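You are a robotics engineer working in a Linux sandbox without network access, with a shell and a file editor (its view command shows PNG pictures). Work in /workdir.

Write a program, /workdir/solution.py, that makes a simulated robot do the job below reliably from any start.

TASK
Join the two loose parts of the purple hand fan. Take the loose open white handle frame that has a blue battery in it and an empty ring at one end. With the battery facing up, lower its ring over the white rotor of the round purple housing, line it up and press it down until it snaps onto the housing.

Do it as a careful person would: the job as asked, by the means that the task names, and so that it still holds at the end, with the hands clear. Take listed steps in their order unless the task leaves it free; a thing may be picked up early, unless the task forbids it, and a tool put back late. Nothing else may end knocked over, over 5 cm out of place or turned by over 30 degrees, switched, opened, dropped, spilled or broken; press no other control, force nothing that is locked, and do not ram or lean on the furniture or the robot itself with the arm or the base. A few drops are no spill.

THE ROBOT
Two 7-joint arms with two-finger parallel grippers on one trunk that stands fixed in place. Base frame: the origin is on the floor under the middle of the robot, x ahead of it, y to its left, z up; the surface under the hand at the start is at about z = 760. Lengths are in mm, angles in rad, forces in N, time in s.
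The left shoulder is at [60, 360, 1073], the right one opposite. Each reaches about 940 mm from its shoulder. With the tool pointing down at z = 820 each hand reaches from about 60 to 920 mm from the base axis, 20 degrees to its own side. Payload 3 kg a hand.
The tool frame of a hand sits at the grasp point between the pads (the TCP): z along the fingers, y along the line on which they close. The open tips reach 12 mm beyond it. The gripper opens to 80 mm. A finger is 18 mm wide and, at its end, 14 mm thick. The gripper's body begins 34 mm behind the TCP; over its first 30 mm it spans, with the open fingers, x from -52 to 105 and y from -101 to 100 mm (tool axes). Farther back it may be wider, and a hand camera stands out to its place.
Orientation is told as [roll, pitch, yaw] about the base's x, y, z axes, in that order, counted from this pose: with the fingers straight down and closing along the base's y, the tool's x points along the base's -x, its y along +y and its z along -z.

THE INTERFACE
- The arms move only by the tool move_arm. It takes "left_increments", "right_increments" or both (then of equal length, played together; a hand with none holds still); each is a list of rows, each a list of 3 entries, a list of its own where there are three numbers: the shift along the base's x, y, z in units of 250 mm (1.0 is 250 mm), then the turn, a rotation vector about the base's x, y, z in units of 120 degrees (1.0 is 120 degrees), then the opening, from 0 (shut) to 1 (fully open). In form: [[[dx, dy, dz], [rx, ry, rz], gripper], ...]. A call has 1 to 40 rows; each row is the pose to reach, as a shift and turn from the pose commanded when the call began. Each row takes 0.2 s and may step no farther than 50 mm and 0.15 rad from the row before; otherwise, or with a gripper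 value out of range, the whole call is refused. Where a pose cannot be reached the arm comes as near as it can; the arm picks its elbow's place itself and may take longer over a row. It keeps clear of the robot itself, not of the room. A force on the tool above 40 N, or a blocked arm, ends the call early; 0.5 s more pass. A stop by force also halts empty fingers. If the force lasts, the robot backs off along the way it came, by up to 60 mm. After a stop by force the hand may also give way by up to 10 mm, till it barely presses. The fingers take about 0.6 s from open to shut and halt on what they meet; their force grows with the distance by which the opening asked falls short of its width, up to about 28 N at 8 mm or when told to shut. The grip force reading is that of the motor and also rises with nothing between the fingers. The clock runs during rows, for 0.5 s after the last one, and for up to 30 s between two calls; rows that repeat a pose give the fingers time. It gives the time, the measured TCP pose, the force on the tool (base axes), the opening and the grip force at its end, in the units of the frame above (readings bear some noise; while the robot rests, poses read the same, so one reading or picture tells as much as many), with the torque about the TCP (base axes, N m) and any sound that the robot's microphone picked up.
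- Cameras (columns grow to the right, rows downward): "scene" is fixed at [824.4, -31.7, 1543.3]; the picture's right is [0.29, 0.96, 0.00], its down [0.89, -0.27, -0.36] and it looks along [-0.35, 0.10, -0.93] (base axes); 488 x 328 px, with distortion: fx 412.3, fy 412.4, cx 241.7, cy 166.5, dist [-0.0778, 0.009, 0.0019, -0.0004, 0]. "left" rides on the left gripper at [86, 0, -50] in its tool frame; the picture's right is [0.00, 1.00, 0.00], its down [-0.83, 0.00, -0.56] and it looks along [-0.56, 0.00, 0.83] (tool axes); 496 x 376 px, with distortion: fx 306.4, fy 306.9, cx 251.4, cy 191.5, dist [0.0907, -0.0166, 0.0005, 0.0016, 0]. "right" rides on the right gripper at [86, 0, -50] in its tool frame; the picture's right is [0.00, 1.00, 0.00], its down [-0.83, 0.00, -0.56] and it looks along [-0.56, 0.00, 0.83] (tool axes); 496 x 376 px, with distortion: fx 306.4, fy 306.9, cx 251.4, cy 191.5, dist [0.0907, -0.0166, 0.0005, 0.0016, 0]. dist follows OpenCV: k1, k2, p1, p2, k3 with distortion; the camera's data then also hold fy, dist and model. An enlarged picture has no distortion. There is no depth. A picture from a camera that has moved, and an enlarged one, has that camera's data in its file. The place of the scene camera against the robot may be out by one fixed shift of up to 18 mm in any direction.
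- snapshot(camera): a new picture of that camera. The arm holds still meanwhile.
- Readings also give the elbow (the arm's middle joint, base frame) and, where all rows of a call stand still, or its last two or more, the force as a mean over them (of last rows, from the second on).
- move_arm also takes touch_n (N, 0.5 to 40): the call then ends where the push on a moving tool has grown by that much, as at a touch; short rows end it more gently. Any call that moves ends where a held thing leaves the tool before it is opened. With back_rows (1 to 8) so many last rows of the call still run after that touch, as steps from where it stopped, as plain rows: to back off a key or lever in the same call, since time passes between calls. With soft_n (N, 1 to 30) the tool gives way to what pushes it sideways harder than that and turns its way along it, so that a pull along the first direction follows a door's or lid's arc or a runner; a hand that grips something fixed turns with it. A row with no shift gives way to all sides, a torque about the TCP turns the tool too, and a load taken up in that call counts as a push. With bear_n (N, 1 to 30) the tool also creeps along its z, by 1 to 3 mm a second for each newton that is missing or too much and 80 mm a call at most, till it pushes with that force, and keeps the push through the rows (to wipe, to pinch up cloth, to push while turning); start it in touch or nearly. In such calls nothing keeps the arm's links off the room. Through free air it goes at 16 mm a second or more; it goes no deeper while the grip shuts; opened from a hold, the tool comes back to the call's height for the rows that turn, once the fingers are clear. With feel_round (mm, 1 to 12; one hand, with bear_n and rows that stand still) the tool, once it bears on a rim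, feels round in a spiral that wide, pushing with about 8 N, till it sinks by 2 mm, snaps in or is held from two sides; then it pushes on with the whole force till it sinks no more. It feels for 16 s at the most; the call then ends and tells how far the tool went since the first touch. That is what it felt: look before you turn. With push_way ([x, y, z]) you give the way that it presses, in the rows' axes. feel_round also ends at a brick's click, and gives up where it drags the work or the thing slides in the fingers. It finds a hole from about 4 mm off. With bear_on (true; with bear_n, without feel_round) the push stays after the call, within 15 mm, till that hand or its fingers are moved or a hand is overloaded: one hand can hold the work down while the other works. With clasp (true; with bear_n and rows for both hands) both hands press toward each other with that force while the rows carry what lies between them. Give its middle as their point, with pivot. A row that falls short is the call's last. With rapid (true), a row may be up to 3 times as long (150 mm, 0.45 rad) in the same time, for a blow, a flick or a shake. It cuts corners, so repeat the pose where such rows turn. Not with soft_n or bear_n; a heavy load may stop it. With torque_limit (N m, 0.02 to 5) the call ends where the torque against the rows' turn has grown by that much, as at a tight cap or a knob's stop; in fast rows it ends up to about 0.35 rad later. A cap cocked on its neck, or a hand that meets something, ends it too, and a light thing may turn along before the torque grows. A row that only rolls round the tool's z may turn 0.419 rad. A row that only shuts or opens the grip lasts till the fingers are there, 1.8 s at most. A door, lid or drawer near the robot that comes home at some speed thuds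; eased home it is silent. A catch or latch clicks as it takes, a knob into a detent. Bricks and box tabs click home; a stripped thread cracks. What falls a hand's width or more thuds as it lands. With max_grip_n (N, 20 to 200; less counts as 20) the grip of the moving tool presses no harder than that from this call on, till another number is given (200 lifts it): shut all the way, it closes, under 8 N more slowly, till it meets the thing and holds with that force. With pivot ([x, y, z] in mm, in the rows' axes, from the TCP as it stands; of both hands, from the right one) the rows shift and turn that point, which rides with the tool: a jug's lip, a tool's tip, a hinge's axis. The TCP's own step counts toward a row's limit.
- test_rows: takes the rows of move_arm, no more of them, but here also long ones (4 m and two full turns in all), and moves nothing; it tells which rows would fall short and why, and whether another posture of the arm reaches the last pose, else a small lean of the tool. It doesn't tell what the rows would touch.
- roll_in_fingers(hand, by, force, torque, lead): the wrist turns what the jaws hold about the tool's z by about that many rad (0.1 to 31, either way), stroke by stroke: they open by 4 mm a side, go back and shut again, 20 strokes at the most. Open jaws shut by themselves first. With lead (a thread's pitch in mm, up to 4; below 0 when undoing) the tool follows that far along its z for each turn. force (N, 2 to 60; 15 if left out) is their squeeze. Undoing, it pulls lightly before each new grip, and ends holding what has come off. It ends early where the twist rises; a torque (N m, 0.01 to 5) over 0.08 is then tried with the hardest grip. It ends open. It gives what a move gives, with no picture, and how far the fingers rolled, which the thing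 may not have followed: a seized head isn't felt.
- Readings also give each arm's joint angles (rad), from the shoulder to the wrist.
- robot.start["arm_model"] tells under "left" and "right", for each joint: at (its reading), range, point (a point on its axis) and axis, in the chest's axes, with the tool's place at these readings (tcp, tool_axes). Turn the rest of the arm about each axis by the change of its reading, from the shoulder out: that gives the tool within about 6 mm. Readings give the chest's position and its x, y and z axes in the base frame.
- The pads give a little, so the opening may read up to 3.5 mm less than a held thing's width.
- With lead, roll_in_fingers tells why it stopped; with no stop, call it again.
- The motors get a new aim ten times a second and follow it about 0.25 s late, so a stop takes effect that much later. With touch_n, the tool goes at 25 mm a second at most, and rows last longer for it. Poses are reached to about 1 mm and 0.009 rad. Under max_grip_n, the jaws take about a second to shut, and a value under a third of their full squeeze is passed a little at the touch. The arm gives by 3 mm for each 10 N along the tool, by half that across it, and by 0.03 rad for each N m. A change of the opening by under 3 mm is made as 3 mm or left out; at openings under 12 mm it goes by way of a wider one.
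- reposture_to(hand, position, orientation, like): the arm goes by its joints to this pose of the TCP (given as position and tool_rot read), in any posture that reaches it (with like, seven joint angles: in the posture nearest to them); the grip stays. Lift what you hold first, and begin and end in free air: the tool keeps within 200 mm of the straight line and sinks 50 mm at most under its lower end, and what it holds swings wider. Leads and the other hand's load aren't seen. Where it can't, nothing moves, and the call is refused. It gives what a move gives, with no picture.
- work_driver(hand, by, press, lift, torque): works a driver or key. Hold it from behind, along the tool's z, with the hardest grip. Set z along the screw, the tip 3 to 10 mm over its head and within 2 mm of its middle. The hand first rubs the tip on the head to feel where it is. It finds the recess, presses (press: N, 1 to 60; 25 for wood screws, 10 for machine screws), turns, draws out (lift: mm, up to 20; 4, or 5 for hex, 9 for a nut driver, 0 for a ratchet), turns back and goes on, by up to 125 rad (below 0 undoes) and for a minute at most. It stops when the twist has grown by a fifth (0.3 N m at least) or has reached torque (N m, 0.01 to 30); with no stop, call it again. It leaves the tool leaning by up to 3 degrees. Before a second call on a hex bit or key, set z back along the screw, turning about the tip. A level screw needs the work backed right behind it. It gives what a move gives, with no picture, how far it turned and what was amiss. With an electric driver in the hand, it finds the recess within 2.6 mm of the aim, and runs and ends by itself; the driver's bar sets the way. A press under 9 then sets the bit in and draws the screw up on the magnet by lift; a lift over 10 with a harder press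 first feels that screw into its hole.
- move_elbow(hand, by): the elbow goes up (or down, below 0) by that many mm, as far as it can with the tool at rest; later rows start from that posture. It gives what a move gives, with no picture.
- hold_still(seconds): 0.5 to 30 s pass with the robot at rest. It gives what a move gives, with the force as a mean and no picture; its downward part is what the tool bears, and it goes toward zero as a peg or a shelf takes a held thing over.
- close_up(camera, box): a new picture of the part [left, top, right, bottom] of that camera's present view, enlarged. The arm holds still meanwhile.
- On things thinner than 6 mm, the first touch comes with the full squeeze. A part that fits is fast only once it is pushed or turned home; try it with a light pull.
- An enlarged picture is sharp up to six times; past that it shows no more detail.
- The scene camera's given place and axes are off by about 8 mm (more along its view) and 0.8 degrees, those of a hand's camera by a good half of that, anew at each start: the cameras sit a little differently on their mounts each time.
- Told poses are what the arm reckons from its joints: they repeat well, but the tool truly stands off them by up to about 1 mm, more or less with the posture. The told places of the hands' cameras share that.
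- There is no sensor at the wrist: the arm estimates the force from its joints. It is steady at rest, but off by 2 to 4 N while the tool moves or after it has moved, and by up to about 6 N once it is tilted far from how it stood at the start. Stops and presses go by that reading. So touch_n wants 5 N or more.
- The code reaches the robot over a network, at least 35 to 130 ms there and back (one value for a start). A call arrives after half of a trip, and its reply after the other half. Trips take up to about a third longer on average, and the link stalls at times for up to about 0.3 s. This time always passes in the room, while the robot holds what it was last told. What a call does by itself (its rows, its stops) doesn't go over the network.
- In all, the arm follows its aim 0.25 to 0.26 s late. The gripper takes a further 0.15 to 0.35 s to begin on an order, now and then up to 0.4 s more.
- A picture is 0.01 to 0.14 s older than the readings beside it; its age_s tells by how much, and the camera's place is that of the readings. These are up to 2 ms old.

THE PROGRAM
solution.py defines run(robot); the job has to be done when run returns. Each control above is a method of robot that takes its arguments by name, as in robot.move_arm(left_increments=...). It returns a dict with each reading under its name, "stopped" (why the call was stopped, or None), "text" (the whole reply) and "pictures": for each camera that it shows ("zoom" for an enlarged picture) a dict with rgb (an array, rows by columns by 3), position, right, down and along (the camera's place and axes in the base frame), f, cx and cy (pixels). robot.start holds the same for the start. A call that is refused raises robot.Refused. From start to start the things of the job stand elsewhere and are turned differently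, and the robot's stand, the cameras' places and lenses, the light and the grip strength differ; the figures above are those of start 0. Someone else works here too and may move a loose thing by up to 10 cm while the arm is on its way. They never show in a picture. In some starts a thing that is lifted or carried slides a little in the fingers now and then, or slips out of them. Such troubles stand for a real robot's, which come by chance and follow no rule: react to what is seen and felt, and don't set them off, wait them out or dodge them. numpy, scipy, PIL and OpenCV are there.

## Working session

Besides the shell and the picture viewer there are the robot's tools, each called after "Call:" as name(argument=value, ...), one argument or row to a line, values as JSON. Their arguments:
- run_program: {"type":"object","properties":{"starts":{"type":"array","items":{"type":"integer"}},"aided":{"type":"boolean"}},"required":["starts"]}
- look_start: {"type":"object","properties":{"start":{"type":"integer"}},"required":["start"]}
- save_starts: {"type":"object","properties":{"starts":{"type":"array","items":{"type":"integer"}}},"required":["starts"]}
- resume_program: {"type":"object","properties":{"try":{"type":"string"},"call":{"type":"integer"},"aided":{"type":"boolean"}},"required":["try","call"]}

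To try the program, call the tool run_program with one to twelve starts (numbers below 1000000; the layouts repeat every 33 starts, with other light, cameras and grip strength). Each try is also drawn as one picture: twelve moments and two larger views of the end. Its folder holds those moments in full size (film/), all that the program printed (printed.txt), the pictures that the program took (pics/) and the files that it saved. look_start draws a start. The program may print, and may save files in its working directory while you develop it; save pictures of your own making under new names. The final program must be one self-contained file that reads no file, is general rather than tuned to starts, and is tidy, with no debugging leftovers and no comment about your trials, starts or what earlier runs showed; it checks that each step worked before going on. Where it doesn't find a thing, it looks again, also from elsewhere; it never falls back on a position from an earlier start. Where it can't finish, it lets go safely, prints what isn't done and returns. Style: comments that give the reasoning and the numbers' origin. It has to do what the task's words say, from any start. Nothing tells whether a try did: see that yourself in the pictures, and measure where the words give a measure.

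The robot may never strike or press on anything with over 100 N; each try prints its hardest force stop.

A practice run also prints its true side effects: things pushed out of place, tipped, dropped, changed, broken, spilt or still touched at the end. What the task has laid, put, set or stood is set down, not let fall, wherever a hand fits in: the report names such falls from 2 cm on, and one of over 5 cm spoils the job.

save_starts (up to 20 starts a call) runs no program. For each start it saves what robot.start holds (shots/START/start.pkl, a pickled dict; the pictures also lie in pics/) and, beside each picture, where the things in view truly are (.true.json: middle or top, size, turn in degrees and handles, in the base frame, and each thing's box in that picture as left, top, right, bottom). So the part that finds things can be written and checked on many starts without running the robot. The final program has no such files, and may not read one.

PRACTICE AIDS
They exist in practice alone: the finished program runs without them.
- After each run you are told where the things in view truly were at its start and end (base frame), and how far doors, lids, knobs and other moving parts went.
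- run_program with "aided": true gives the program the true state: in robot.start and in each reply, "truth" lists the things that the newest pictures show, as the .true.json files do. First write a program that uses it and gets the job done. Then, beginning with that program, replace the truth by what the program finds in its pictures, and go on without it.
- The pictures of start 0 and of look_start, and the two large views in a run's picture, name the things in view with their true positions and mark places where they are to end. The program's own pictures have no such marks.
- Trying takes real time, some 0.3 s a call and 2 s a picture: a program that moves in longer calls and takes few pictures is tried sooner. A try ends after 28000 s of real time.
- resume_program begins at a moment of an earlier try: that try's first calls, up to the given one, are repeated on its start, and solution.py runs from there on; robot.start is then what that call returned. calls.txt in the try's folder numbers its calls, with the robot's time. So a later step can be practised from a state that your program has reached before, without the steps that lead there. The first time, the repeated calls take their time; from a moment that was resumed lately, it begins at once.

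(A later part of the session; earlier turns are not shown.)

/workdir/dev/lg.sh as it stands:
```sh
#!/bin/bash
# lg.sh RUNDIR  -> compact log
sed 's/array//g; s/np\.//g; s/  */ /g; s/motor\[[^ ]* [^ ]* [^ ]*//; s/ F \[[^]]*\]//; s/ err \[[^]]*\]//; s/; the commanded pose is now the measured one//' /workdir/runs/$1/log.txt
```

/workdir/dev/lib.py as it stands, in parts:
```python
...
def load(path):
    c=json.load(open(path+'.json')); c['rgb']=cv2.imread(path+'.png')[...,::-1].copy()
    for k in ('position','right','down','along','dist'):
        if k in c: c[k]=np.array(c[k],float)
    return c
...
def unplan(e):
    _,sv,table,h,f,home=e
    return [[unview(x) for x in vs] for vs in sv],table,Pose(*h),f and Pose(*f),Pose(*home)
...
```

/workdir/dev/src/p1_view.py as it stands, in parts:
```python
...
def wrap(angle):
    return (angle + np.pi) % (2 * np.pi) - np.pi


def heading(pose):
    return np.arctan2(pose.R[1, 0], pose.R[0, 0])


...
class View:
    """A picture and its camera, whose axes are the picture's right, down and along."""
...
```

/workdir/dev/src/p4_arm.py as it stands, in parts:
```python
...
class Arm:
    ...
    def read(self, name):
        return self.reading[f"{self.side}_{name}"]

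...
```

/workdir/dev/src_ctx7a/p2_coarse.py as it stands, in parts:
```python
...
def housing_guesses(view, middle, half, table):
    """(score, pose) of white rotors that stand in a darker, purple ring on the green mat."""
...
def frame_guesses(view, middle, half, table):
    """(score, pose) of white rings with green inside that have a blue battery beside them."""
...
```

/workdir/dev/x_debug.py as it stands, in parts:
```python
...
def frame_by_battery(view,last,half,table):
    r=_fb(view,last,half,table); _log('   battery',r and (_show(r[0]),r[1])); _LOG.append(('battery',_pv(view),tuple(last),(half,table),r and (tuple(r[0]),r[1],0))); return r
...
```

```bash
cd /workdir; cat dev/x_debug.py; cat dev/t_plans.py; cat dev/lib.py; cat dev/lg2.sh; cat dev/t_why.py; ls runs | tail -15
```

```text
# ---- DEBUG wrappers (dev only)
import pickle as _pk, time as _time
np.set_printoptions(precision=2,suppress=True,linewidth=200)
_LOG=[]; _T0=_time.process_time()
def _show(P): return np.r_[P.p,np.degrees(Rotation.from_matrix(P.R).as_euler('xyz'))]
_f=open('log.txt','w')
def _log(*a):
    print(*a,file=_f); _f.flush()
def _pv(v):
    d=dict(v.__dict__); d['rgb']=d['rgb'].astype('u1'); d['clear']=d['clear']>0; d['told']=tuple(d['told']); d['camera']=tuple(d['camera']); return d
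def _wrapfit(name):
    g=globals()[name]
    def w(view,guess,*a,**k):
        r=g(view,guess,*a,**k)
        _log('  ',name,'guess',_show(guess),'->',r and (_show(r.pose),round(float(r.share),2),r.count))
        _LOG.append((name,_pv(view),tuple(guess),a,r and (tuple(r.pose),r.share,r.count)))
        return r
    globals()[name]=w
for _n in ('fit_housing','fit_frame','fit_held_frame'): _wrapfit(_n)
_LAST={}
_fb=frame_by_battery
def frame_by_battery(view,last,half,table):
    r=_fb(view,last,half,table); _log('   battery',r and (_show(r[0]),r[1])); _LOG.append(('battery',_pv(view),tuple(last),(half,table),r and (tuple(r[0]),r[1],0))); return r
def _wrapm(cls,name,post=None):
    g=getattr(cls,name)
    def w(self,*a,**k):
        if not post: _log(name,'t',_LAST.get('t'),'cpu',round(_time.process_time()-_T0))
        r=g(self,*a,**k)
        if post: post(self,r,*a,**k)
        return r
    setattr(cls,name,w)
for _n in ('look_round','survey','inspect_housing','shift_housing','pick_frame','put_frame_down','seat_ring','line_up','let_go','press_ring','clear_hands','carry','pass_frame_on','recover_frame','lay_frame_flat','lower_ring','see_frame_on_housing'): _wrapm(Job,_n)
def _truth(rep):
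    return ' '.join(f"{t['name'][:5]}{t['centre']}/{t['yaw']}/{t['tilt']}" for t in rep.get('truth') or [] if t['name'] in ('motor housing',) or (t['name']=='handle frame' and t['centre'][0]<870 and abs(t['centre'][0]-879)>2))
def _cool(rep):
    j=_LAST.get('job')
    if j and j.housing:
        for t in rep.get('truth') or []:
            if t['name'] in ('cooling plate','motor plug') and np.linalg.norm((np.array(t['centre'])-j.housing.p)[:2])<85:
                v=(t['name'],tuple(t['centre']),t['yaw'],t['tilt'])
                if v!=_LAST.get(t['name']): _LAST[t['name']]=v; _log('   COOLER',v)
def _pplay(self,r,stances,opening,**k):
    _cool(self.reading)
    _LAST['t']=self.reading['time']; j=_LAST.get('job')
    _log('     move',self.side[0],len(stances),stances[-1].p,np.degrees(stances[-1][1:]),'err',self.tool.p-stances[-1].p,'F',self.read('ft_force'),'gap',self.read('finger_gap'),'q3',self.read('joint angles')[2],'q7',self.read('joint angles')[6],r or '',self.reading.get('heard') or '',
         ('ring-h',_show(chain(inverse(j.housing),j.carried()))) if j and j.in_hand and np.linalg.norm((j.carried().p-j.housing.p)[:2])<10 else '',_truth(self.reading))
    if 'feel_round' in k: _log('  FEEL',self.reading['text'][:400])
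    if r=='out of reach': _log([l for l in self.reading['text'].split('\n') if 'out of reach' in l])
_wrapm(Arm,'play',_pplay)
_wrapm(Mounts,'learn',lambda s,r,*a:_log('   learn',_show(r),'L',s.offsets['left']*[1,1,1,57,57,57],'R',s.offsets['right']*[1,1,1,57,57,57],'table',round(s.table,2)))
def _pplan(s,r,home):
    _log('  PLAN',r and (round(float(r.cost),1),r.hold.arm.side,round(np.degrees(r.hold.lean)),r.direct,r.shift and (r.shift.arm.side,r.shift.path[-1].p-r.shift.path[0].p,round(np.degrees(r.shift.path[-1].yaw-r.shift.path[0].yaw)),round(np.degrees(r.shift.grip.pitch)))),'room',s.room_cost(s.housing))
    j=_LAST['job']; _LOG.append(('plan',[[_pv(x) for x in v.views] for v in j.surveys],j.table,tuple(s.housing),s.frame and tuple(s.frame),tuple(home)))
_wrapm(Planner,'plan',_pplan)
_wrapm(Planner,'resting_place',lambda s,r,*a:_log('  REST',r[0] and (_show(r[0]),r[1].arm.side,round(np.degrees(r[1].lean)),r[1].at)))
_wrapm(Job,'housing_comes_along',lambda s,r:_log('  ALONG',r))
_wrapm(Job,'__init__',lambda s,r,*a:_LAST.update(job=s))
_run=run
def run(robot):
    try: _run(robot)
    finally:
        _log('end t',_LAST.get('t'),'cpu',round(_time.process_time()-_T0)); _pk.dump(_LOG,open('log.pkl','wb'))
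exec(open('dev/lib.py').read())
import time
from multiprocessing import Pool
def one(d):
    out=[]
    E=[e for e in pickle.load(open(d+'/log.pkl','rb')) if e[0]=='plan']
    if not E: return d+' no plan'
    sv,table,h,f,home=unplan(E[0]); M=TableMap(sv,table,h,f)
    r=FakeRobot(int(d.split('start')[1])%33); arms=[Arm(r,'left'),Arm(r,'right')]
    t=time.process_time(); s=os.path.basename(d); home=h
    for _ in range(4):
        P=Planner(arms,M,h,f); p=P.plan(home)
        if p is None: s+=' NOPLAN'; break
        if p.shift:
            a,b=p.shift.path[0],p.shift.path[-1]; h=Pose(np.r_[b.p[:2],table],turn('z',b.yaw-a.yaw)@h.R)
            s+=f' shift({p.shift.arm.side[0]},{np.linalg.norm(b.p-a.p):.0f}mm,{np.degrees(b.yaw-a.yaw):.0f}deg,c{p.cost:.0f})'
        elif not p.direct:
            spot,hold=P.resting_place(f,RIM_OUT+15,P.picking_holds()[:6],P.seating_holds(h)[:6])
            if spot is None: s+=' NOREST'; break
            s+=f' relay({hold.arm.side[0]}{np.degrees(hold.lean):.0f}@{hold.at:.0f},{np.linalg.norm(spot.p-f.p):.0f}mm,{np.degrees(wrap(heading(spot)-heading(f))):.0f}deg)'; f=spot
        else: s+=f' join({p.hold.arm.side[0]}{np.degrees(p.hold.lean):.0f},c{p.cost:.0f},room{P.room_cost(h)})'; break
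    return s+f' {time.process_time()-t:.1f}s'
ds=[d for a in sys.argv[1:] for d in sorted(glob.glob('/workdir/runs/%s'%a))]
with Pool(4) as p:
    for l in p.imap(one,ds): print(l)
import json,glob,os,sys,numpy as np,cv2
for f in sorted(glob.glob('/workdir/dev/src/p[1-6]_*.py')): exec(open(f).read())
np.set_printoptions(precision=2,suppress=True,linewidth=200)
def load(path):
    c=json.load(open(path+'.json')); c['rgb']=cv2.imread(path+'.png')[...,::-1].copy()
    for k in ('position','right','down','along','dist'):
        if k in c: c[k]=np.array(c[k],float)
    return c
MOUNT_R=np.array([[0,1,0],[-.8277,0,-.5613],[-.5613,0,.8277]]).T
def tool_of(v):
    R=v.told.R@MOUNT_R.T; return Pose(v.told.p-R@[86,0,-50],R)
def draw(v,pose,edges,S=2,col=(0,0,255),im=None):
    if im is None:
        im=cv2.resize((v.rgb[...,::-1]*(0.4+0.6*v.clear[...,None])).astype('u1'),None,fx=S,fy=S,interpolation=cv2.INTER_CUBIC)
    for p in v.project(place(pose,edges[:,0])): cv2.circle(im,tuple(np.round((p+.5)*S-.5).astype(int).tolist()),1 if S>1 else 0,col,-1)
    return im
def mont(ims,cols,out='/workdir/dev/m.png'):
    ims=[cv2.resize(i,ims[0].shape[1::-1]) for i in ims]; ims+=[ims[0]*0]*(-len(ims)%cols); cv2.imwrite(out,np.vstack([np.hstack(ims[i:i+cols]) for i in range(0,len(ims),cols)]))
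def show(P): return np.r_[P.p,np.degrees(Rotation.from_matrix(P.R).as_euler('xyz'))]
import pickle
def unview(d):
    v=View.__new__(View); v.__dict__.update(d); v.rgb=d['rgb'].astype('f4'); v.clear=d['clear'].astype('f4'); v.told=Pose(*d['told']); v.camera=Pose(*d['camera']); return v
def runlog(n):
    return pickle.load(open(glob.glob(('/workdir/runs/%03d_*/log.pkl'%n if isinstance(n,int) else '/workdir/runs/%03d_start%s/log.pkl'%(int(n.split('.')[0]),n.split('.')[1])))[0],'rb'))
from collections import namedtuple
Survey = namedtuple("Survey", "middle views parts")
class FakeRobot:
    def __init__(s,n): s.start=pickle.load(open('/workdir/shots/%d/start.pkl'%n,'rb'))
def unplan(e):
    _,sv,table,h,f,home=e
    return [[unview(x) for x in vs] for vs in sv],table,Pose(*h),f and Pose(*f),Pose(*home)
def mapim(M,sv,h,f,S=2,box=(450,1050,-600,600)):
    rgb=np.zeros(M.grid.shape,'f4')
    for s in sv:
        a,k=s[0].lay_flat(M.grid); rgb[k]=a[k]
    hm=cv2.applyColorMap(np.clip(M.heights*3.5,0,255).astype('u1'),cv2.COLORMAP_JET)
    hm[(M.heights<7)]=60; hm[(M.heights<7)&M.bare]=(0,110,0); hm[(M.inside==0)&(M.heights<7)]=0
    ph=M.parts(h,f)>0; hm[ph&~ndimage.binary_erosion(ph)]=255
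    r0,c0=M.cells(np.array([box[0],box[2],0.])); r1,c1=M.cells(np.array([box[1],box[3],0.]))
    cr=lambda a: cv2.resize(np.ascontiguousarray(a[r0:r1,c0:c1].transpose(1,0,2)),None,fx=S,fy=S,interpolation=cv2.INTER_NEAREST)
    return np.vstack([cr(rgb[...,::-1].astype('u1')),cr(hm)])
#!/bin/bash
/workdir/dev/lg.sh $1 | sed 's/ q3 [^ ]* q7 [^ ]*//; s/the force on the tool changed.*handl/TOUCH handl/; s/the force on the tool changed.*/TOUCH/; s/ cpu [0-9]*//; s/\.0\b//g; s/guess \[[^]]*\]//; s/ handl\[[^]]*78[01]\]\/-[0-9]*\/7 handl/ handl/' | grep -v "^left_\|^right_\|^ move . [0-9]* .*10[37][0-9]\|^survey\|COOLER" | cut -c1-${2:-170}
exec(open('dev/lib.py').read())
ims=[]
for n in sys.argv[1:]:
    E=[e for e in runlog(n) if e[0]=='plan']
    sv,table,h,f,home=unplan(E[0]); M=TableMap(sv,table,h,f)
    r=FakeRobot(int(n.split('.')[1])%33); arms=[Arm(r,'left'),Arm(r,'right')]
    P=Planner(arms,M,h,f); print(n,show(h),'dist',np.linalg.norm((h.p-arms[1].shoulder)[:2]))
    for ang in range(-50,51,10):
        row=[]
        for sl in (0,-13,-26,-38,10,20):
            g=shifted(h,RAD(ang),sl); sh=P.seating_holds(g)
            row.append('%3d/%4.1f/%4.1f/%4.1f'%(P.room_cost(g),sh[0][0] if sh else np.inf,P.press(g)[0],P.shift(g)[0]))
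        print('%4d'%ang,' | '.join(row))
    c=h.p; ims.append(mapim(M,sv,h,h,2,(c[0]-160,c[0]+160,c[1]-180,c[1]+180)))
cv2.imwrite('dev/m.png',np.hstack(ims))
031_start60
031_start7
031_start9
032_start78
032_start79
032_start80
032_start81
032_start82
032_start83
032_start84
032_start85
032_start86
032_start87
032_start88
032_start89
```

```bash
cd /workdir; grep -n "PLAN\|Trouble\|learn\|look_round" runs/032_start78/log.txt runs/032_start80/log.txt | cut -c1-220; cat runs/032_start78/printed.txt runs/032_start80/printed.txt; OMP_NUM_THREADS=1 python dev/t_why.py 32.78 32.80
```

```text
runs/032_start78/log.txt:1:look_round t None cpu 0
runs/032_start78/log.txt:15:   learn [ 893.44 -228.45  759.6     0.      0.   -174.94] L [0. 0. 0. 0. 0. 0.] R [ -2.5    6.19 -10.98  -0.12  -0.05   0.  ] table 759.6
runs/032_start78/log.txt:24:  PLAN (30.4, 'right', 7, False, None) room 12
runs/032_start78/log.txt:35:   learn [865.29  13.54 759.58   0.     0.   135.04] L [ 0.93  0.04 -0.5  -0.01  0.03 -0.  ] R [ -2.5    6.19 -10.95  -0.12  -0.05   0.  ] table 759.58
runs/032_start78/log.txt:47:  PLAN (18.4, 'right', 7, True, None) room 12
runs/032_start78/log.txt:54:   learn [ 790.98 -129.51  759.55    0.      0.    134.15] L [ 0.93  0.03 -0.48 -0.01  0.03 -0.  ] R [ -2.5    6.37 -11.4   -0.08  -0.05   0.  ] table 759.55
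runs/032_start78/log.txt:74:look_round t 156.2 cpu 57
runs/032_start78/log.txt:87:   learn [ 893.24 -228.51  759.56    0.      0.   -174.87] L [ 0.93  0.03 -0.49 -0.01  0.03 -0.  ] R [ -2.58   6.32 -11.27  -0.07  -0.05   0.  ] table 759.56
runs/032_start78/log.txt:98:  PLAN None room 72
runs/032_start78/log.txt:100:look_round t 203.9 cpu 84
runs/032_start78/log.txt:112:   learn [ 893.51 -228.56  759.56    0.      0.   -174.92] L [ 0.93  0.03 -0.49 -0.01  0.03 -0.  ] R [ -2.58   6.31 -11.22  -0.07  -0.05   0.  ] table 759.56
runs/032_start78/log.txt:119:  PLAN (18.4, 'right', 7, True, None) room 12
runs/032_start78/log.txt:124:   learn [ 795.87 -144.43  759.55    0.      0.    140.05] L [ 0.93  0.03 -0.48 -0.01  0.03 -0.  ] R [ -2.57   6.43 -11.32  -0.03  -0.05   0.  ] table 759.55
runs/032_start80/log.txt:1:look_round t None cpu 0
runs/032_start80/log.txt:13:   learn [ 852.55 -265.9   760.16    0.      0.   -115.04] L [0. 0. 0. 0. 0. 0.] R [ 7.89  0.75  6.89 -0.02  0.15  0.  ] table 760.16
runs/032_start80/log.txt:26:  PLAN None room 72
runs/032_start80/log.txt:28:look_round t 51.7 cpu 28
runs/032_start80/log.txt:39:   learn [ 852.96 -266.01  760.2     0.      0.   -115.04] L [0. 0. 0. 0. 0. 0.] R [ 7.9   0.68  6.92 -0.01  0.15  0.  ] table 760.2
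runs/032_start80/log.txt:46:  PLAN (27.8, 'right', 0, False, ('right', array([-18.74,  16.29,  -0.04]), 40, -10)) room 72
runs/032_start80/log.txt:66:   learn [ 833.89 -249.95  760.17    0.      0.    -74.82] L [0. 0. 0. 0. 0. 0.] R [ 7.89  0.67  6.88 -0.01  0.15  0.  ] table 760.17
runs/032_start80/log.txt:67:  PLAN (14.2, 'right', 0, False, None) room 0
runs/032_start80/log.txt:78:   learn [829.49 -22.07 760.08   0.     0.   135.04] L [ 2.27 -4.9  -4.79  0.12  0.03 -0.  ] R [ 7.9   0.65  6.96 -0.01  0.15  0.  ] table 760.08
runs/032_start80/log.txt:90:  PLAN (2.2, 'right', 0, True, None) room 0
runs/032_start80/log.txt:97:   learn [ 785.67   29.8   760.08    0.      0.   -133.43] L [ 2.27 -4.9  -4.79  0.12  0.03 -0.  ] R [7.9  0.71 6.92 0.01 0.15 0.  ] table 760.08
Trouble: the right arm was stopped: stopped in row 4 (right hand): the held thing left the tool; the commanded pose is now the measured one.
Trouble: there is no room or reach to set the frame on the housing.
The frame is snapped onto the housing.
Trouble: there is no room or reach to set the frame on the housing.
The frame is snapped onto the housing.
32.78 [ 893.44 -228.45  759.6     0.      0.   -174.94] dist 843.6734785404477
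 -50   0/ 1.1/ 2.7/ inf |   0/ 1.5/ 3.5/ inf |   0/ 2.2/ 4.5/ inf |   0/ 2.3/ 5.4/ inf |   0/ 0.9/ 2.7/ inf |   0/ 0.3/ 2.7/ inf
 -40   0/ 1.1/ 2.8/ inf |   0/ 1.1/ 3.8/ inf |   0/ 1.3/ 4.7/ inf |   0/ 2.1/ 5.7/ inf |   0/ 0.4/ 2.7/ inf |   0/ 0.0/ 2.7/ inf
 -30   0/ 0.8/ 3.3/ inf |   0/ 1.1/ 4.2/ inf |   0/ 1.1/ 5.3/ inf |   0/ 1.5/ inf/ inf |   0/ 0.1/ 2.7/ inf |   0/ 0.0/ 2.7/ inf
 -20   0/ 0.8/ 4.0/ inf |   0/ 1.1/ 5.0/ inf |   0/ 1.1/ inf/ inf |   0/ 1.2/ inf/ inf |   0/ 0.1/ 3.2/ inf |   0/ 0.0/ 2.7/ inf
 -10   0/ 1.0/ 4.8/ inf |   0/ 1.1/ inf/ inf |  12/ 1.1/ inf/ inf |  12/ 1.3/ inf/ inf |   0/ 0.3/ 4.1/ inf |   0/ 0.0/ 3.3/ inf
   0  12/ 1.1/ 5.3/ inf |  12/ 1.1/ inf/ inf |  72/ 1.1/ inf/ inf |  72/ 1.7/ inf/ inf |   0/ 0.8/ 4.6/ inf |   0/ 0.0/ 3.9/ inf
  10  72/ 1.1/ inf/ inf |  72/ 1.1/ inf/ inf |  72/ 1.5/ inf/ inf |  72/ 2.2/ inf/ inf |  12/ 1.1/ 5.3/ inf |  12/ 0.7/ 4.6/ inf
  20  72/ 1.1/ inf/ inf |  72/ 1.6/ inf/ inf |  72/ 2.3/ inf/ inf |  72/ 2.4/ inf/ inf |  72/ 1.1/ inf/ inf |  72/ 1.1/ 5.4/ inf
  30  72/ 2.9/ inf/ inf |  72/ 3.9/ inf/ inf |  72/ 4.0/ inf/ inf |  72/ 5.0/ inf/ inf |  72/ 2.0/ inf/ inf |  72/ 1.9/ inf/ inf
  40  72/ 5.1/ inf/ inf |  72/ 5.1/ inf/ inf |  72/ 5.1/ inf/ inf |  72/ 6.0/ inf/ inf |  72/ 5.1/ inf/ inf |  72/ 4.2/ inf/ inf
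  50  72/ 3.9/ inf/ inf |  72/ 5.0/ inf/ inf |  72/ 6.2/ inf/ inf |  72/ inf/ inf/ inf |  12/ 3.7/ inf/ inf |  12/ 3.7/ inf/ inf
32.80 [ 852.55 -265.9   760.16    0.      0.   -115.04] dist 798.065832093181
 -50  72/ 0.0/ 1.3/ 3.0 |  72/ 0.0/ 1.3/ 3.0 |  72/ 0.0/ 2.5/ 3.7 |  72/ 0.0/ 2.5/ 4.3 |  72/ 0.0/ 0.0/ inf |  72/ inf/ 0.0/ inf
 -40  72/ 0.0/ 1.3/ 3.0 |  72/ 0.0/ 2.0/ 3.0 |  72/ 0.0/ 2.7/ 3.8 |  72/ 0.0/ 3.2/ inf |  72/ 1.3/ 0.2/ inf |  72/ 1.3/ 0.0/ inf
 -30  72/ 1.1/ 1.5/ 3.0 |  72/ 1.1/ 2.4/ 3.0 |  72/ 1.1/ 2.7/ 3.8 |  72/ 1.9/ 3.6/ inf |  72/ 1.1/ 0.9/ inf |  72/ 2.9/ 0.2/ inf
 -20  72/ 2.5/ 1.5/ 3.0 |  72/ 2.5/ 2.7/ 3.0 |  72/ 2.7/ 2.7/ 3.8 |  72/ 4.1/ 4.2/ inf |  72/ 2.6/ 1.2/ 3.0 |  72/ 2.6/ 0.2/ inf
 -10  72/ 2.1/ 1.9/ 3.0 |  72/ 2.1/ 3.4/ 3.5 |  72/ 2.5/ 3.9/ 4.7 |  72/ 2.8/ 5.7/ inf |  72/ 2.1/ 1.5/ 3.0 |  72/ 2.1/ 0.2/ inf
   0  72/ 0.7/ 2.5/ 2.2 |  72/ 1.1/ 3.7/ 4.0 |  72/ 2.2/ 6.2/ inf |  72/ 3.6/ 8.0/ inf |  72/ 0.7/ 1.5/ 2.2 |  72/ 0.7/ 0.2/ inf
  10  72/ 0.0/ 2.8/ 2.9 |  72/ 2.0/ 4.5/ 4.5 |  72/ 4.3/ 6.3/ inf |  72/ inf/ inf/ inf |  72/ 0.0/ 1.3/ 2.2 |  72/ 0.0/ 0.0/ inf
  20  72/ 1.2/ 2.7/ 3.0 |  72/ 4.0/ 3.3/ 5.0 |  72/ inf/ 5.6/ inf |  72/ inf/ inf/ inf |  72/ 0.0/ 1.1/ 2.2 |  72/ 0.0/ 0.0/ inf
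  30  72/ 2.5/ 2.3/ 3.3 |  72/ inf/ 3.8/ 5.5 |  72/ inf/ inf/ inf |  72/ inf/ inf/ inf |  72/ 0.8/ 0.8/ 2.5 |  72/ 0.0/ 0.0/ inf
  40  72/ 4.4/ 1.9/ 3.8 |  72/ inf/ 3.2/ 5.9 |  72/ inf/ 5.3/ inf |  72/ inf/ inf/ inf |  72/ 2.0/ 0.3/ 3.0 |  72/ 0.3/ 0.0/ inf
  50  72/ 7.5/ 1.4/ 4.1 |  72/ inf/ 3.0/ inf |  72/ inf/ 3.7/ inf |  72/ inf/ 5.6/ inf |  72/ 2.9/ 0.0/ 3.0 |  72/ 1.3/ 0.0/ inf
```

View /workdir/dev/m.png

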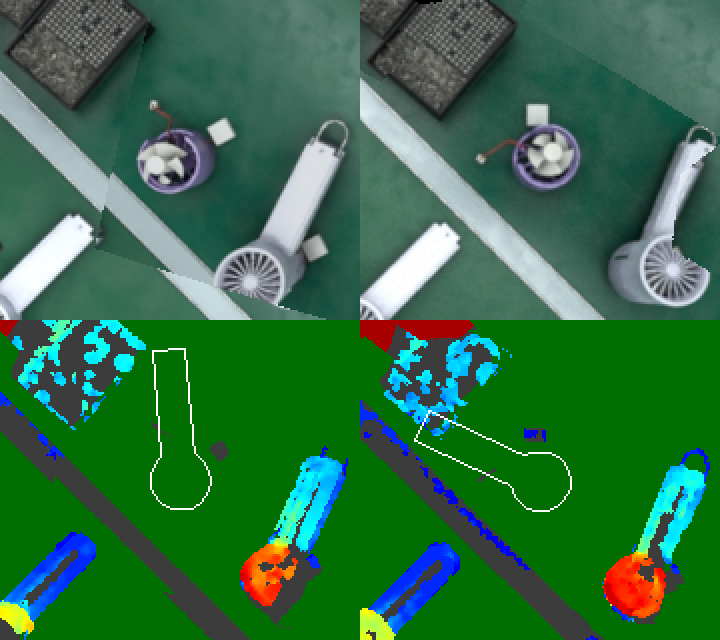

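```bash
cd /workdir; cat dev/t_side.py; OMP_NUM_THREADS=1 python dev/t_side.py '032*' '029*' '028*' '031*' | cut -c1-200; grep -h "PLAN (" runs/03[12]*/log.txt runs/02[89]*/log.txt | grep array | cut -c1-140
```

```text
import glob,re,os,sys,numpy as np
for a in sys.argv[1:]:
  for d in sorted(glob.glob('/workdir/runs/%s'%a)):
    if not os.path.exists(d+'/log.txt'): continue
    V=[eval(l.split('COOLER')[1]) for l in open(d+'/log.txt') if 'COOLER' in l]; s=os.path.basename(d)
    for n in ('cooling plate','motor plug'):
        v=[x for x in V if x[0]==n]
        if v: s+='  %s n%d moved %.0f turned %.0f tilt %.0f'%(n[:7],len(v),np.linalg.norm(np.subtract(v[-1][1],v[0][1])),(v[-1][2]-v[0][2]+180)%360-180,v[-1][3])
    print(s)
032_start78  cooling n4 moved 2 turned 3 tilt 1  motor p n7 moved 1 turned -13 tilt 21
032_start79  cooling n6 moved 26 turned 14 tilt 3  motor p n11 moved 44 turned 4 tilt 67
032_start80  cooling n4 moved 8 turned 15 tilt 4  motor p n11 moved 20 turned 1 tilt 22
032_start81  cooling n5 moved 4 turned 11 tilt 3  motor p n11 moved 7 turned -6 tilt 4
032_start82  cooling n5 moved 7 turned 7 tilt 3  motor p n10 moved 7 turned 2 tilt 26
032_start83  cooling n4 moved 4 turned 6 tilt 1  motor p n7 moved 2 turned -12 tilt 23
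032_start84  cooling n4 moved 2 turned 4 tilt 4  motor p n10 moved 14 turned -7 tilt 19
032_start85  cooling n4 moved 6 turned 9 tilt 3  motor p n10 moved 6 turned 1 tilt 24
032_start86  cooling n4 moved 2 turned 4 tilt 1  motor p n7 moved 1 turned -13 tilt 21
032_start87  cooling n4 moved 1 turned 4 tilt 1  motor p n6 moved 1 turned -13 tilt 22
032_start88  cooling n4 moved 1 turned 4 tilt 5  motor p n11 moved 16 turned -1 tilt 19
032_start89  cooling n4 moved 2 turned 4 tilt 1  motor p n8 moved 2 turned -13 tilt 22
029_start66
029_start67
029_start68
029_start69
029_start70
029_start71
029_start72
029_start73
029_start74
029_start75
029_start76
029_start77
028_start24
028_start25
028_start26
028_start27
028_start29
028_start32
031_start11
031_start20
031_start23
031_start27
031_start32
031_start42
031_start43
031_start53
031_start56
031_start60
031_start7
031_start9
  PLAN (33.9, 'right', -13, False, ('right', array([-12.6,  23.6,   0. ]), 50, 10)) room 72
  PLAN (27.8, 'right', 0, False, ('right', array([-18.74,  16.29,  -0.04]), 40, -10)) room 72
  PLAN (6.9, 'right', 0, True, ('left', array([0.02, 4.88, 0.  ]), -10, 0)) room 72
  PLAN (21.4, 'right', 0, False, ('right', array([-11.5 ,  -0.39,   0.  ]), -10, 10)) room 72
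  PLAN (11.1, 'left', 7, np.True_, ('right', array([ -3.63, -14.03,   0.  ]), 30, 0)) room 0
  PLAN (15.0, 'left', 20, np.True_, ('right', array([8.12, 8.14, 0.  ]), -10, 0)) room 24
  PLAN (8.6, 'right', 0, True, ('right', array([-11.24,  -9.06,  -0.01]), 30, 0)) room 72
  PLAN (24.0, 'right', 0, True, ('right', array([-21.63,  17.1 ,   0.  ]), 30, 0)) room 72
  PLAN (46.6, 'right', 0, True, ('right', array([-0.18,  0.32,  0.1 ]), -1, 0)) room 72
  PLAN (46.9, 'right', -17, False, ('right', array([-14.6 ,  21.56,   0.17]), 10, 10)) room 72
  PLAN (7.7, 'right', 0, True, ('left', array([-1.21,  9.65,  0.  ]), -20, 0)) room 72
  PLAN (7.7, 'right', 0, True, ('left', array([-9.58, -1.68,  0.  ]), 20, 0)) room 72
  PLAN (21.0, 'right', 0, False, ('right', array([ -5.63, -13.71,   0.  ]), 20, 0)) room 72
  PLAN (23.7, 'right', 0, False, ('right', array([-21.65,  -0.71,   0.  ]), 50, 0)) room 72
  PLAN (10.4, 'left', 7, np.True_, ('right', array([7.41, 6.29, 0.  ]), 20, 0)) room 72
  PLAN (8.6, 'right', 0, True, ('right', array([-12.65,  -7.07,   0.  ]), 30, 0)) room 72
  PLAN (10.8, 'right', 14, True, ('left', array([-1.57, 14.6 ,  0.12]), 30, 0)) room 0
```

```bash
cd /workdir; cat runs/032_start88/printed.txt; dev/lg2.sh runs/032_start88 200 | sed -n '/^carry/,/^clear_hands/p' | head -50
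```

```text
Trouble: the ring does not stay over the housing.
The frame is snapped onto the housing.sed: can't read /workdir/runs/runs/032_start88/log.txt: No such file or directory
```

```bash
cd /workdir; dev/lg2.sh 032_start88 230 | sed -n '/^carry/,/^clear_hands/p' | head -34; echo; cat runs/032_start79/printed.txt; dev/lg2.sh 032_start79 230 | sed -n '/^seat_ring/,/^clear_hands/p' | head -24
```

```text
carry t 69.3
 move r 20 [ 729.68 -216.63 800.28] [11.07 -7. ] gap 33.2  handl[724, -219, 794]/101/0
 move r 17 [ 847.78 -324.94 831.19] [-6.72 -7. ] gap 33.2 ('ring-h', ([-0.19, -0.36, 54.17, 0.11, -0.34, -0.11]))  handl[842, -326, 825]/83/7
lower_ring t 78.6
line_up t 78.6
 fit_held_frame  -> (([ 790.4 , -318.86, 821.04, -0.06, 6.73, -6.82]), 0.78, 142)
 fit_housing  -> (([ 791.96, -319.53, 759.72, -0. , -0.01, -6.26]), 0.97, 123)
 move r 2 [ 847.87 -324.9 831.49] [ -6.17 -13.73] gap 33.2 ('ring-h', ([ 0.35, 0.13, 55.96, -0.17, 0.26, -0.07]))  handl[843, -326, 825]/83/0
 fit_held_frame  -> (([ 792.39, -319.21, 815.38, -0.19, 0.27, -6.33]), 0.77, 136)
 fit_housing  -> (([ 792.09, -319.38, 759.64, -0.01, -0. , -3.26]), 0.94, 103)
 move r 2 [ 847.72 -322.12 831.06] [ -3.1 -14. ] gap 33.2 ('ring-h', ([ 0.38, -0.33, 54.4 , -0.25, -0.13, 0.13]))  handl[843, -324, 825]/87/0
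 fit_held_frame  -> (([ 792.49, -319.73, 814.38, -0.35, -0.17, -3.14]), 0.75, 139)
 fit_housing  -> (([ 792.09, -319.4 , 759.6 , -0.01, -0. , -1.26]), 0.91, 101)
 move r 2 [ 847.44 -320.03 831.21] [ -1.23 -13.83] gap 33.2 ('ring-h', ([-0.25, 0.35, 54.97, -0.4 , 0.11, -0.11]))  handl[843, -321, 825]/88/0
 fit_held_frame  -> (([ 791.43, -319.04, 814.56, -0.42, 0.31, -1.38]), 0.7, 141)
 fit_housing  -> (([ 791.88, -319.38, 759.69, -0.02, -0.01, -10.31]), 0.91, 111)
 move r 3 [ 846.93 -329.08 831.65] [-10.16 -14.14] gap 33.2 ('ring-h', ([-0.14, -0.3 , 55.27, -0.42, -0.09, 0.17]))  handl[842, -330, 825]/80/0
 fit_held_frame  -> (([ 791.97, -319.82, 814.83, -0.35, -0.24, -10.14]), 0.77, 137)
 fit_housing  -> (([ 792.01, -319.45, 759.7 , -0.01, -0. , -6.31]), 0.95, 105)
clear_hands t 84.8
carry t 84.8
 move r 13 [ 823.57 -496.4 799.53] [34.86 -7. ] gap 32.9  handl[819, -501, 793]/124/10
 move r 10 [ 823.57 -496.4 775.19] [34.86 -7. ] gap 33.2  handl[819, -501, 772]/125/1
let_go t 92.7
 move r 5 [ 823.57 -496.4 775.19] [34.86 -7. ] gap 46.2  handl[819, -501, 771]/125/0
 move r 6 [ 823.57 -496.4 810.19] [34.86 -7. ] gap 46.2  handl[819, -501, 771]/125/0
 move r 5 [ 823.57 -496.4 869.7 ] [34.86 -7. ] gap 46.2  handl[819, -501, 771]/125/0
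look_round t 98.5
inspect_housing t 105
 move r 8 [ 780.85 -275.8 861.06] [105. 34.14] gap 79.9 
 fit_housing  -> (([ 791.54, -318.46, 759.5 , -0. , 0.01, -6.76]), 0.99, 196)
 move r 17 [ 799.39 -313.19 872.1 ] [30. 10.] gap 79.9 
 fit_housing  -> (([ 792.03, -318.62, 759.88, -0.01, -0.02, -6.29]), 0.94, 192)
 learn [ 791.75 -318.7 759.69 0. 0. -6.53] L [0. 0. 0. 0. 0. 0.] R [ 3.73 -5.89 -9.86 0.11 0.07 -0. ] table 759.69

Trouble: the ring is not where the hand should hold it.
The frame is snapped onto the housing.
seat_ring t 166.3
 move r 6 [ 888.52 -288.93 791.04] [ -5.68 -18.25] gap 33.1 ('ring-h', ([ 0.17, -0.69, 16.56, -0.34, 0.05, 0.3 ])) 
 fit_held_frame  -> (([ 833.36, -282.83, 776.97, -0.37, -0.01, -5.92]), 0.63, 119)
 move r 4 [ 888.37 -288.61 787.42] [ -5.98 -18.24] gap 33.1 ('ring-h', ([-0.06, -0.58, 14.02, -0.42, 0.11, 0.29])) 
 move r 16 [ 888.37 -288.61 787.42] [ -5.98 -18.24] gap 33.1 ('ring-h', ([-0.71, -0.21, 10.62, 0.01, -0.01, -0.03])) 
 fit_held_frame  -> None
clear_hands t 174
```

```bash
cd /workdir; grep "COOLER\|shift_h\|press_ring\|seat_ring" runs/032_start79/log.txt | cut -c1-120; grep "COOLER\|shift_h\|press_ring\|seat_ring" runs/032_start80/log.txt | cut -c1-120
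```

```text
   COOLER ('cooling plate', (827.0, -347.0, 762.0), -32.0, 0)
shift_housing t 38.9 cpu 20
   COOLER ('motor plug', (898.0, -339.0, 763.0), 22.0, 0)
   COOLER ('motor plug', (898.0, -339.0, 763.0), 22.0, 1)
   COOLER ('cooling plate', (838.0, -325.0, 762.0), -26.0, 0)
   COOLER ('motor plug', (899.0, -299.0, 764.0), 13.0, 23)
   COOLER ('motor plug', (899.0, -299.0, 764.0), 13.0, 22)
   COOLER ('motor plug', (900.0, -298.0, 764.0), 12.0, 35)
seat_ring t 166.3 cpu 45
   COOLER ('motor plug', (898.0, -296.0, 765.0), 24.0, 47)
   COOLER ('motor plug', (897.0, -295.0, 765.0), 27.0, 53)
   COOLER ('motor plug', (898.0, -293.0, 765.0), 24.0, 66)
   COOLER ('cooling plate', (839.0, -326.0, 762.0), -20.0, 0)
   COOLER ('motor plug', (897.0, -292.0, 764.0), 24.0, 81)
press_ring t 179.9 cpu 46
   COOLER ('cooling plate', (839.0, -324.0, 762.0), -19.0, 0)
   COOLER ('motor plug', (896.0, -295.0, 765.0), 27.0, 60)
   COOLER ('cooling plate', (839.0, -324.0, 763.0), -18.0, 7)
   COOLER ('motor plug', (897.0, -295.0, 764.0), 26.0, 67)
   COOLER ('cooling plate', (839.0, -324.0, 762.0), -18.0, 3)
   COOLER ('cooling plate', (807.0, -270.0, 762.0), -91.0, 0)
   COOLER ('motor plug', (851.0, -327.0, 763.0), -37.0, 0)
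shift_housing t 83.5 cpu 36
   COOLER ('motor plug', (851.0, -327.0, 763.0), -37.0, 1)
   COOLER ('cooling plate', (799.0, -271.0, 762.0), -74.0, 0)
   COOLER ('motor plug', (858.0, -311.0, 763.0), -31.0, 5)
   COOLER ('motor plug', (858.0, -311.0, 763.0), -31.0, 6)
   COOLER ('motor plug', (858.0, -311.0, 763.0), -31.0, 7)
   COOLER ('motor plug', (858.0, -311.0, 763.0), -30.0, 8)
   COOLER ('motor plug', (858.0, -311.0, 763.0), -32.0, 13)
seat_ring t 212.5 cpu 58
   COOLER ('motor plug', (857.0, -310.0, 764.0), -42.0, 26)
   COOLER ('motor plug', (858.0, -309.0, 764.0), -39.0, 22)
press_ring t 218.9 cpu 58
   COOLER ('cooling plate', (799.0, -272.0, 762.0), -74.0, 0)
   COOLER ('motor plug', (858.0, -308.0, 764.0), -37.0, 21)
   COOLER ('cooling plate', (799.0, -272.0, 763.0), -76.0, 4)
   COOLER ('motor plug', (859.0, -309.0, 764.0), -36.0, 22)
```

```bash
cd /workdir; cat > dev/t_guess.py <<'E'
exec(open('dev/lib.py').read())
from multiprocessing import Pool
def one(d):
    out=[]
    try: E=[e for e in pickle.load(open(d+'/log.pkl','rb')) if e[0]=='plan']
    except Exception as e: return []
    seen=set()
    for e in E:
        sv,table,h,f,home=unplan(e)
        for vs in sv:
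            v=vs[0]; key=float(v.rgb.sum())
            if key in seen: continue
            seen.add(key)
            mid=v.camera.p+v.camera.R[:,2]*(table-v.camera.p[2])/v.camera.R[2,2]
            for s,g in frame_guesses(v,mid,240,table)[:2]:
                if s<0.05: continue
                b=frame_by_battery(v,g,50,table)
                off=b and np.linalg.norm((b[0].p-g.p)[:2])
                out.append((os.path.basename(d),round(s,2),np.round(g.p[:2]).tolist(),'planned' if np.linalg.norm(g.p-f.p)<20 else 'other',off and round(float(off)),b and round(float(np.degrees(wrap(heading(b[0])-heading(g)))))))
    return out
ds=[d for a in sys.argv[1:] for d in sorted(glob.glob('/workdir/runs/%s'%a))]
with Pool(4) as p: R=[x for l in p.imap(one,ds) for x in l]
good=[r for r in R if r[3]=='planned' and r[4] is not None and r[4]<15]
print(len(good),'scores',np.percentile([r[1] for r in good],[0,5,50,100]),'off',np.percentile([r[4] for r in good],[50,95,100]),'ang',np.percentile([abs(r[5]) for r in good],[50,95,100]))
for r in R:
    if r not in good: print(r)
E
OMP_NUM_THREADS=1 python dev/t_guess.py '032*' '029*' '028*' '031*'
```

```text
121 scores [0.24 0.37 0.49 0.5 ] off [1. 4. 7.] ang [1. 2. 2.]
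('032_start78', np.float32(0.07), [594.0, 19.0], 'other', None, None)
('032_start79', np.float32(0.09), [620.0, 62.0], 'other', None, None)
('032_start82', np.float32(0.47), [864.0, 10.0], 'planned', None, None)
('032_start82', np.float32(0.13), [616.0, -72.0], 'other', None, None)
('032_start83', np.float32(0.09), [780.0, -93.0], 'other', 48, 27)
('032_start84', np.float32(0.08), [677.0, 135.0], 'other', None, None)
('032_start86', np.float32(0.14), [397.0, 358.0], 'other', None, None)
('032_start86', np.float32(0.13), [397.0, 402.0], 'planned', None, None)
('032_start86', np.float32(0.06), [385.0, 229.0], 'other', 82, -52)
('032_start86', np.float32(0.05), [474.0, 595.0], 'other', 135, 82)
('032_start87', np.float32(0.26), [828.0, -24.0], 'planned', None, None)
('032_start87', np.float32(0.09), [688.0, -6.0], 'other', None, None)
('032_start87', np.float32(0.08), [615.0, 82.0], 'other', None, None)
('032_start89', np.float32(0.13), [748.0, -63.0], 'other', 43, 27)
('032_start89', np.float32(0.16), [745.0, -60.0], 'other', 48, 31)
('029_start68', np.float32(0.11), [600.0, 69.0], 'other', None, None)
('029_start69', np.float32(0.1), [843.0, -101.0], 'other', 47, 25)
('029_start69', np.float32(0.15), [735.0, 19.0], 'other', 45, -29)
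('029_start70', np.float32(0.08), [671.0, 127.0], 'other', 40, 0)
('029_start72', np.float32(0.14), [747.0, -54.0], 'other', 47, 24)
('029_start73', np.float32(0.07), [601.0, 78.0], 'other', None, None)
('029_start75', np.float32(0.09), [746.0, -60.0], 'other', 51, 28)
('028_start27', np.float32(0.07), [556.0, -58.0], 'other', None, None)
('031_start11', np.float32(0.09), [525.0, -168.0], 'other', None, None)
('031_start11', np.float32(0.1), [654.0, -46.0], 'other', None, None)
('031_start20', np.float32(0.1), [384.0, 217.0], 'other', None, None)
('031_start20', np.float32(0.1), [384.0, 305.0], 'other', None, None)
('031_start20', np.float32(0.09), [414.0, 407.0], 'other', None, None)
('031_start20', np.float32(0.1), [439.0, 563.0], 'other', 71, 82)
('031_start23', np.float32(0.1), [741.0, -61.0], 'other', 52, 33)
('031_start23', np.float32(0.07), [717.0, -33.0], 'other', None, None)
('031_start27', np.float32(0.08), [557.0, -58.0], 'other', None, None)
('031_start32', np.float32(0.16), [518.0, 244.0], 'other', 39, -27)
('031_start32', np.float32(0.13), [512.0, 235.0], 'other', 47, -30)
('031_start32', np.float32(0.06), [370.0, 390.0], 'other', None, None)
('031_start32', np.float32(0.13), [580.0, 199.0], 'other', 50, 26)
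('031_start32', np.float32(0.06), [362.0, 400.0], 'other', None, None)
('031_start32', np.float32(0.09), [359.0, 387.0], 'other', None, None)
('031_start32', np.float32(0.14), [516.0, 244.0], 'other', 42, -27)
('031_start32', np.float32(0.14), [519.0, 243.0], 'other', 42, -28)
('031_start42', np.float32(0.15), [745.0, -58.0], 'other', 47, 25)
('031_start43', np.float32(0.09), [609.0, 92.0], 'other', None, None)
('031_start43', np.float32(0.17), [616.0, -129.0], 'other', 27, 14)
('031_start53', np.float32(0.1), [392.0, 305.0], 'other', None, None)
('031_start53', np.float32(0.09), [394.0, 217.0], 'other', None, None)
('031_start56', np.float32(0.12), [741.0, -55.0], 'other', 52, 31)
('031_start56', np.float32(0.14), [748.0, -56.0], 'other', 47, 27)
('031_start56', np.float32(0.17), [748.0, -58.0], 'other', 48, 27)
('031_start60', np.float32(0.09), [547.0, -100.0], 'other', None, None)
('031_start60', np.float32(0.27), [868.0, 5.0], 'planned', None, None)
('031_start60', np.float32(0.1), [623.0, 78.0], 'other', None, None)
('031_start9', np.float32(0.12), [745.0, -61.0], 'other', 48, 26)
('031_start9', np.float32(0.17), [604.0, -64.0], 'other', 37, -18)
```

```bash
cd /workdir; cat > dev/t_sc.py <<'E'
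exec(open('dev/lib.py').read())
for d in [d for a in sys.argv[1:] for d in sorted(glob.glob('/workdir/runs/%s'%a))]:
    f=sorted(glob.glob(d+'/pics/*scene.png'))
    if not f: print(d,'none'); continue
    v=View(load(f[0][:-4]))
    print(os.path.basename(d),os.path.basename(f[0]),[(round(float(s),2),np.round(g.p[:2]).tolist()) for s,g in frame_guesses(v,(650,0),(400,800),760)[:3]],[(round(float(s),2),np.round(g.p[:2]).tolist()) for s,g in housing_guesses(v,(650,0),(400,800),760)[:3]])
E
python dev/t_sc.py '032*'; ls runs/032_start86 runs/032_start86/pics | head -20; dev/lg.sh 032_start86 | head -40 | cut -c1-170
```

```text
032_start78 000_scene.png [(0.49, [868.0, 4.0])] [(0.36, [894.0, -230.0])]
032_start79 000_scene.png [(0.46, [832.0, -50.0])] [(0.43, [848.0, -330.0]), (0.05, [626.0, -800.0])]
032_start80 000_scene.png [(0.5, [834.0, -20.0])] [(0.45, [858.0, -258.0])]
032_start81 000_scene.png [(0.48, [802.0, -70.0])] [(0.42, [658.0, -108.0]), (0.07, [772.0, -34.0]), (0.03, [704.0, -106.0])]
032_start82 000_scene.png [(0.48, [858.0, 24.0])] [(0.37, [826.0, -178.0]), (0.03, [780.0, -172.0])]
032_start83 000_scene.png [(0.5, [830.0, -94.0])] [(0.27, [802.0, -322.0])]
032_start84 000_scene.png [(0.49, [830.0, -28.0])] [(0.45, [700.0, -92.0]), (0.03, [808.0, -8.0])]
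032_start85 000_scene.png [(0.47, [868.0, 6.0])] [(0.37, [754.0, -52.0]), (0.05, [836.0, 30.0]), (0.04, [1044.0, 84.0])]
032_start86 000_scene.png [] [(0.35, [600.0, 184.0]), (0.1, [530.0, 570.0]), (0.04, [774.0, 564.0])]
032_start87 000_scene.png [(0.48, [828.0, -20.0])] [(0.3, [816.0, -210.0])]
032_start88 000_scene.png [(0.49, [812.0, -62.0]), (0.1, [764.0, -60.0])] [(0.4, [810.0, -320.0]), (0.05, [424.0, -728.0])]
032_start89 000_scene.png [(0.49, [816.0, -62.0]), (0.15, [770.0, -64.0])] [(0.48, [728.0, -86.0]), (0.05, [772.0, -76.0]), (0.04, [780.0, -34.0])]
runs/032_start86:
calls.txt
film
film.png
log.pkl
log.txt
pics
printed.txt
solution.py

runs/032_start86/pics:
000_left.json
000_left.png
000_right.json
000_right.png
000_scene.json
000_scene.png
004_left.json
004_left.png
006_left.json
look_round t None cpu 0
survey t None cpu 1
 move r 17 [ 576.93 -548.11 1030. ] [-20. 0.] gap 79.9 q3 -0.501 q7 -0.024  handl[501.0, 570.0, 771.0]/-90.0/0 handl[586.0, -422.0, 781.0]/-88.0/7 handl[702.0, 541.0, 781
 move l 11 [ 643.11 184. 1070.38] [ 0. 34.14] gap 79.9 q3 0.272 q7 0.333  handl[586.0, -422.0, 781.0]/-88.0/7 handl[586.0, -317.0, 781.0]/-93.0/7
 move l 3 [ 590.24 155.65 1070.38] [ 0. 34.14] gap 79.9 q3 0.297 q7 0.372  handl[586.0, -422.0, 781.0]/-88.0/7 handl[586.0, -317.0, 781.0]/-93.0/7
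 move l 3 [ 614.76 236.88 1070.38] [ 0. 34.14] gap 79.9 q3 0.244 q7 0.241  handl[586.0, -422.0, 781.0]/-88.0/7 handl[586.0, -317.0, 781.0]/-93.0/7
inspect_housing t 11.5 cpu 1
 move l 8 [633.11 188. 861.36] [ 0. 34.14] gap 79.9 q3 0.227 q7 0.284  handl[586.0, -422.0, 781.0]/-88.0/7
 fit_housing guess [590. 188. 760. 0. 0. 0.] -> (([588.64, 188.55, 757.5 , 0. , 0.01, 175.35]), 0.97, 196)
 move l 17 [592.2 196.23 872.4 ] [75. 10.] gap 79.9 q3 0.099 q7 1.374  handl[586.0, -422.0, 781.0]/-88.0/7
 fit_housing guess [588.64 188.55 757.5 0. 0.01 175.35] -> (([ 585.72, 189.09, 758.47, 0.01, 0.04, -176.47]), 0.89, 192)
 learn [587.21 186.44 759.9 0. 0. 179.43] L [-1.99 -1.32 -2.26 0.03 -0.04 -0. ] R [ 0. -0. 0. -0. -0. -0.] table 759.9
 move l 12 [ 576.93 548.11 1029.9 ] [20. 0.] gap 79.9 q3 -0.178 q7 -0.016  handl[501.0, 570.0, 771.0]/-90.0/0 handl[702.0, 541.0, 781.0]/-70.0/7 handl[586.0, -422.0, 781.
survey t 32.5 cpu 13
 move r 16 [ 780. -193.11 1070.28] [-90. 34.14] gap 79.9 q3 -0.237 q7 1.41  handl[501.0, 570.0, 771.0]/-90.0/0 handl[702.0, 541.0, 781.0]/-70.0/7
 move r 3 [ 748.25 -244.03 1070.28] [-90. 34.14] gap 79.9 q3 -0.262 q7 1.314  handl[501.0, 570.0, 771.0]/-90.0/0 handl[702.0, 541.0, 781.0]/-70.0/7 handl[596.0, -224.0, 7
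 move r 3 [ 729.09 -161.36 1070.28] [-90. 34.14] gap 79.9 q3 -0.216 q7 1.407  handl[501.0, 570.0, 771.0]/-90.0/0 handl[702.0, 541.0, 781.0]/-70.0/7
survey t 39.2 cpu 13
 move r 6 [ 571.56 -187.34 1070.28] [-60. 34.14] gap 79.9 q3 -0.183 q7 0.979  handl[501.0, 570.0, 771.0]/-90.0/0 handl[702.0, 541.0, 781.0]/-70.0/7 handl[596.0, -224.0, 7
 move r 3 [ 544.93 -241.11 1070.28] [-60. 34.14] gap 79.9 q3 -0.223 q7 0.904  handl[501.0, 570.0, 771.0]/-90.0/0 handl[702.0, 541.0, 781.0]/-70.0/7 handl[596.0, -224.0, 7
 move r 3 [ 517.79 -160.71 1070.28] [-60. 34.14] gap 79.9 q3 -0.131 q7 1.025  handl[501.0, 570.0, 771.0]/-90.0/0 handl[702.0, 541.0, 781.0]/-70.0/7 handl[596.0, -224.0, 7
survey t 43.7 cpu 14
 move r 11 [ 576.93 -548.11 1029.9 ] [-20. 0.] gap 79.9 q3 -0.387 q7 -0.016  handl[501.0, 570.0, 771.0]/-90.0/0 handl[702.0, 541.0, 781.0]/-70.0/7 handl[586.0, -422.0, 78
 move l 16 [ 780. 193.11 1070.28] [90. 34.14] gap 79.9 q3 0.098 q7 1.485  handl[586.0, -422.0, 781.0]/-88.0/7
 move l 3 [ 729.09 161.36 1070.28] [90. 34.14] gap 79.9 q3 0.117 q7 1.473  handl[586.0, -422.0, 781.0]/-88.0/7
 move l 3 [ 748.25 244.03 1070.28] [90. 34.14] gap 79.9 q3 0.075 q7 1.382  handl[586.0, -422.0, 781.0]/-88.0/7
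survey t 53.2 cpu 14
survey t 53.2 cpu 14
survey t 53.2 cpu 14
 COOLER ('cooling plate', (566.0, 227.0, 762.0), -161.0, 0)
 COOLER ('motor plug', (528.0, 167.0, 763.0), -107.0, 0)
 move l 20 [ 427.66 350.45 1070.28] [-0. 34.14] gap 79.9 q3 -0.11 q7 0.03  handl[586.0, -422.0, 781.0]/-88.0/7 handl[586.0, -317.0, 781.0]/-93.0/7
 move l 3 [ 384.15 309.14 1070.28] [-0. 34.14] gap 79.9 q3 -0.056 q7 0.113  handl[586.0, -422.0, 781.0]/-88.0/7 handl[586.0, -317.0, 781.0]/-93.0/7 handl[596.0, -224.0, 7
 move l 3 [ 386.35 393.96 1070.28] [-0. 34.14] gap 79.9 q3 -0.154 q7 -0.033  handl[586.0, -422.0, 781.0]/-88.0/7 handl[586.0, -317.0, 781.0]/-93.0/7 handl[501.0, 570.0, 7
 PLAN (8.8, 'left', -17, True, None) room 0
pick_frame t 60.6 cpu 26
 move l 20 [382.7 344.74 851.14] [-108. -5.] gap 79.9 q3 -0.709 q7 -1.838  handl[501.0, 570.0, 771.0]/-90.0/0 handl[586.0, -422.0, 781.0]/-88.0/7
 fit_frame guess [ 400. 398. 759.9 0. 0. -108. ] -> None
clear_hands t 77.2 cpu 27
 move l 3 [382.7 344.74 869.9 ] [-108. -5.] gap 79.9 q3 -0.66 q7 -1.766  handl[586.0, -422.0, 781.0]/-88.0/7
```

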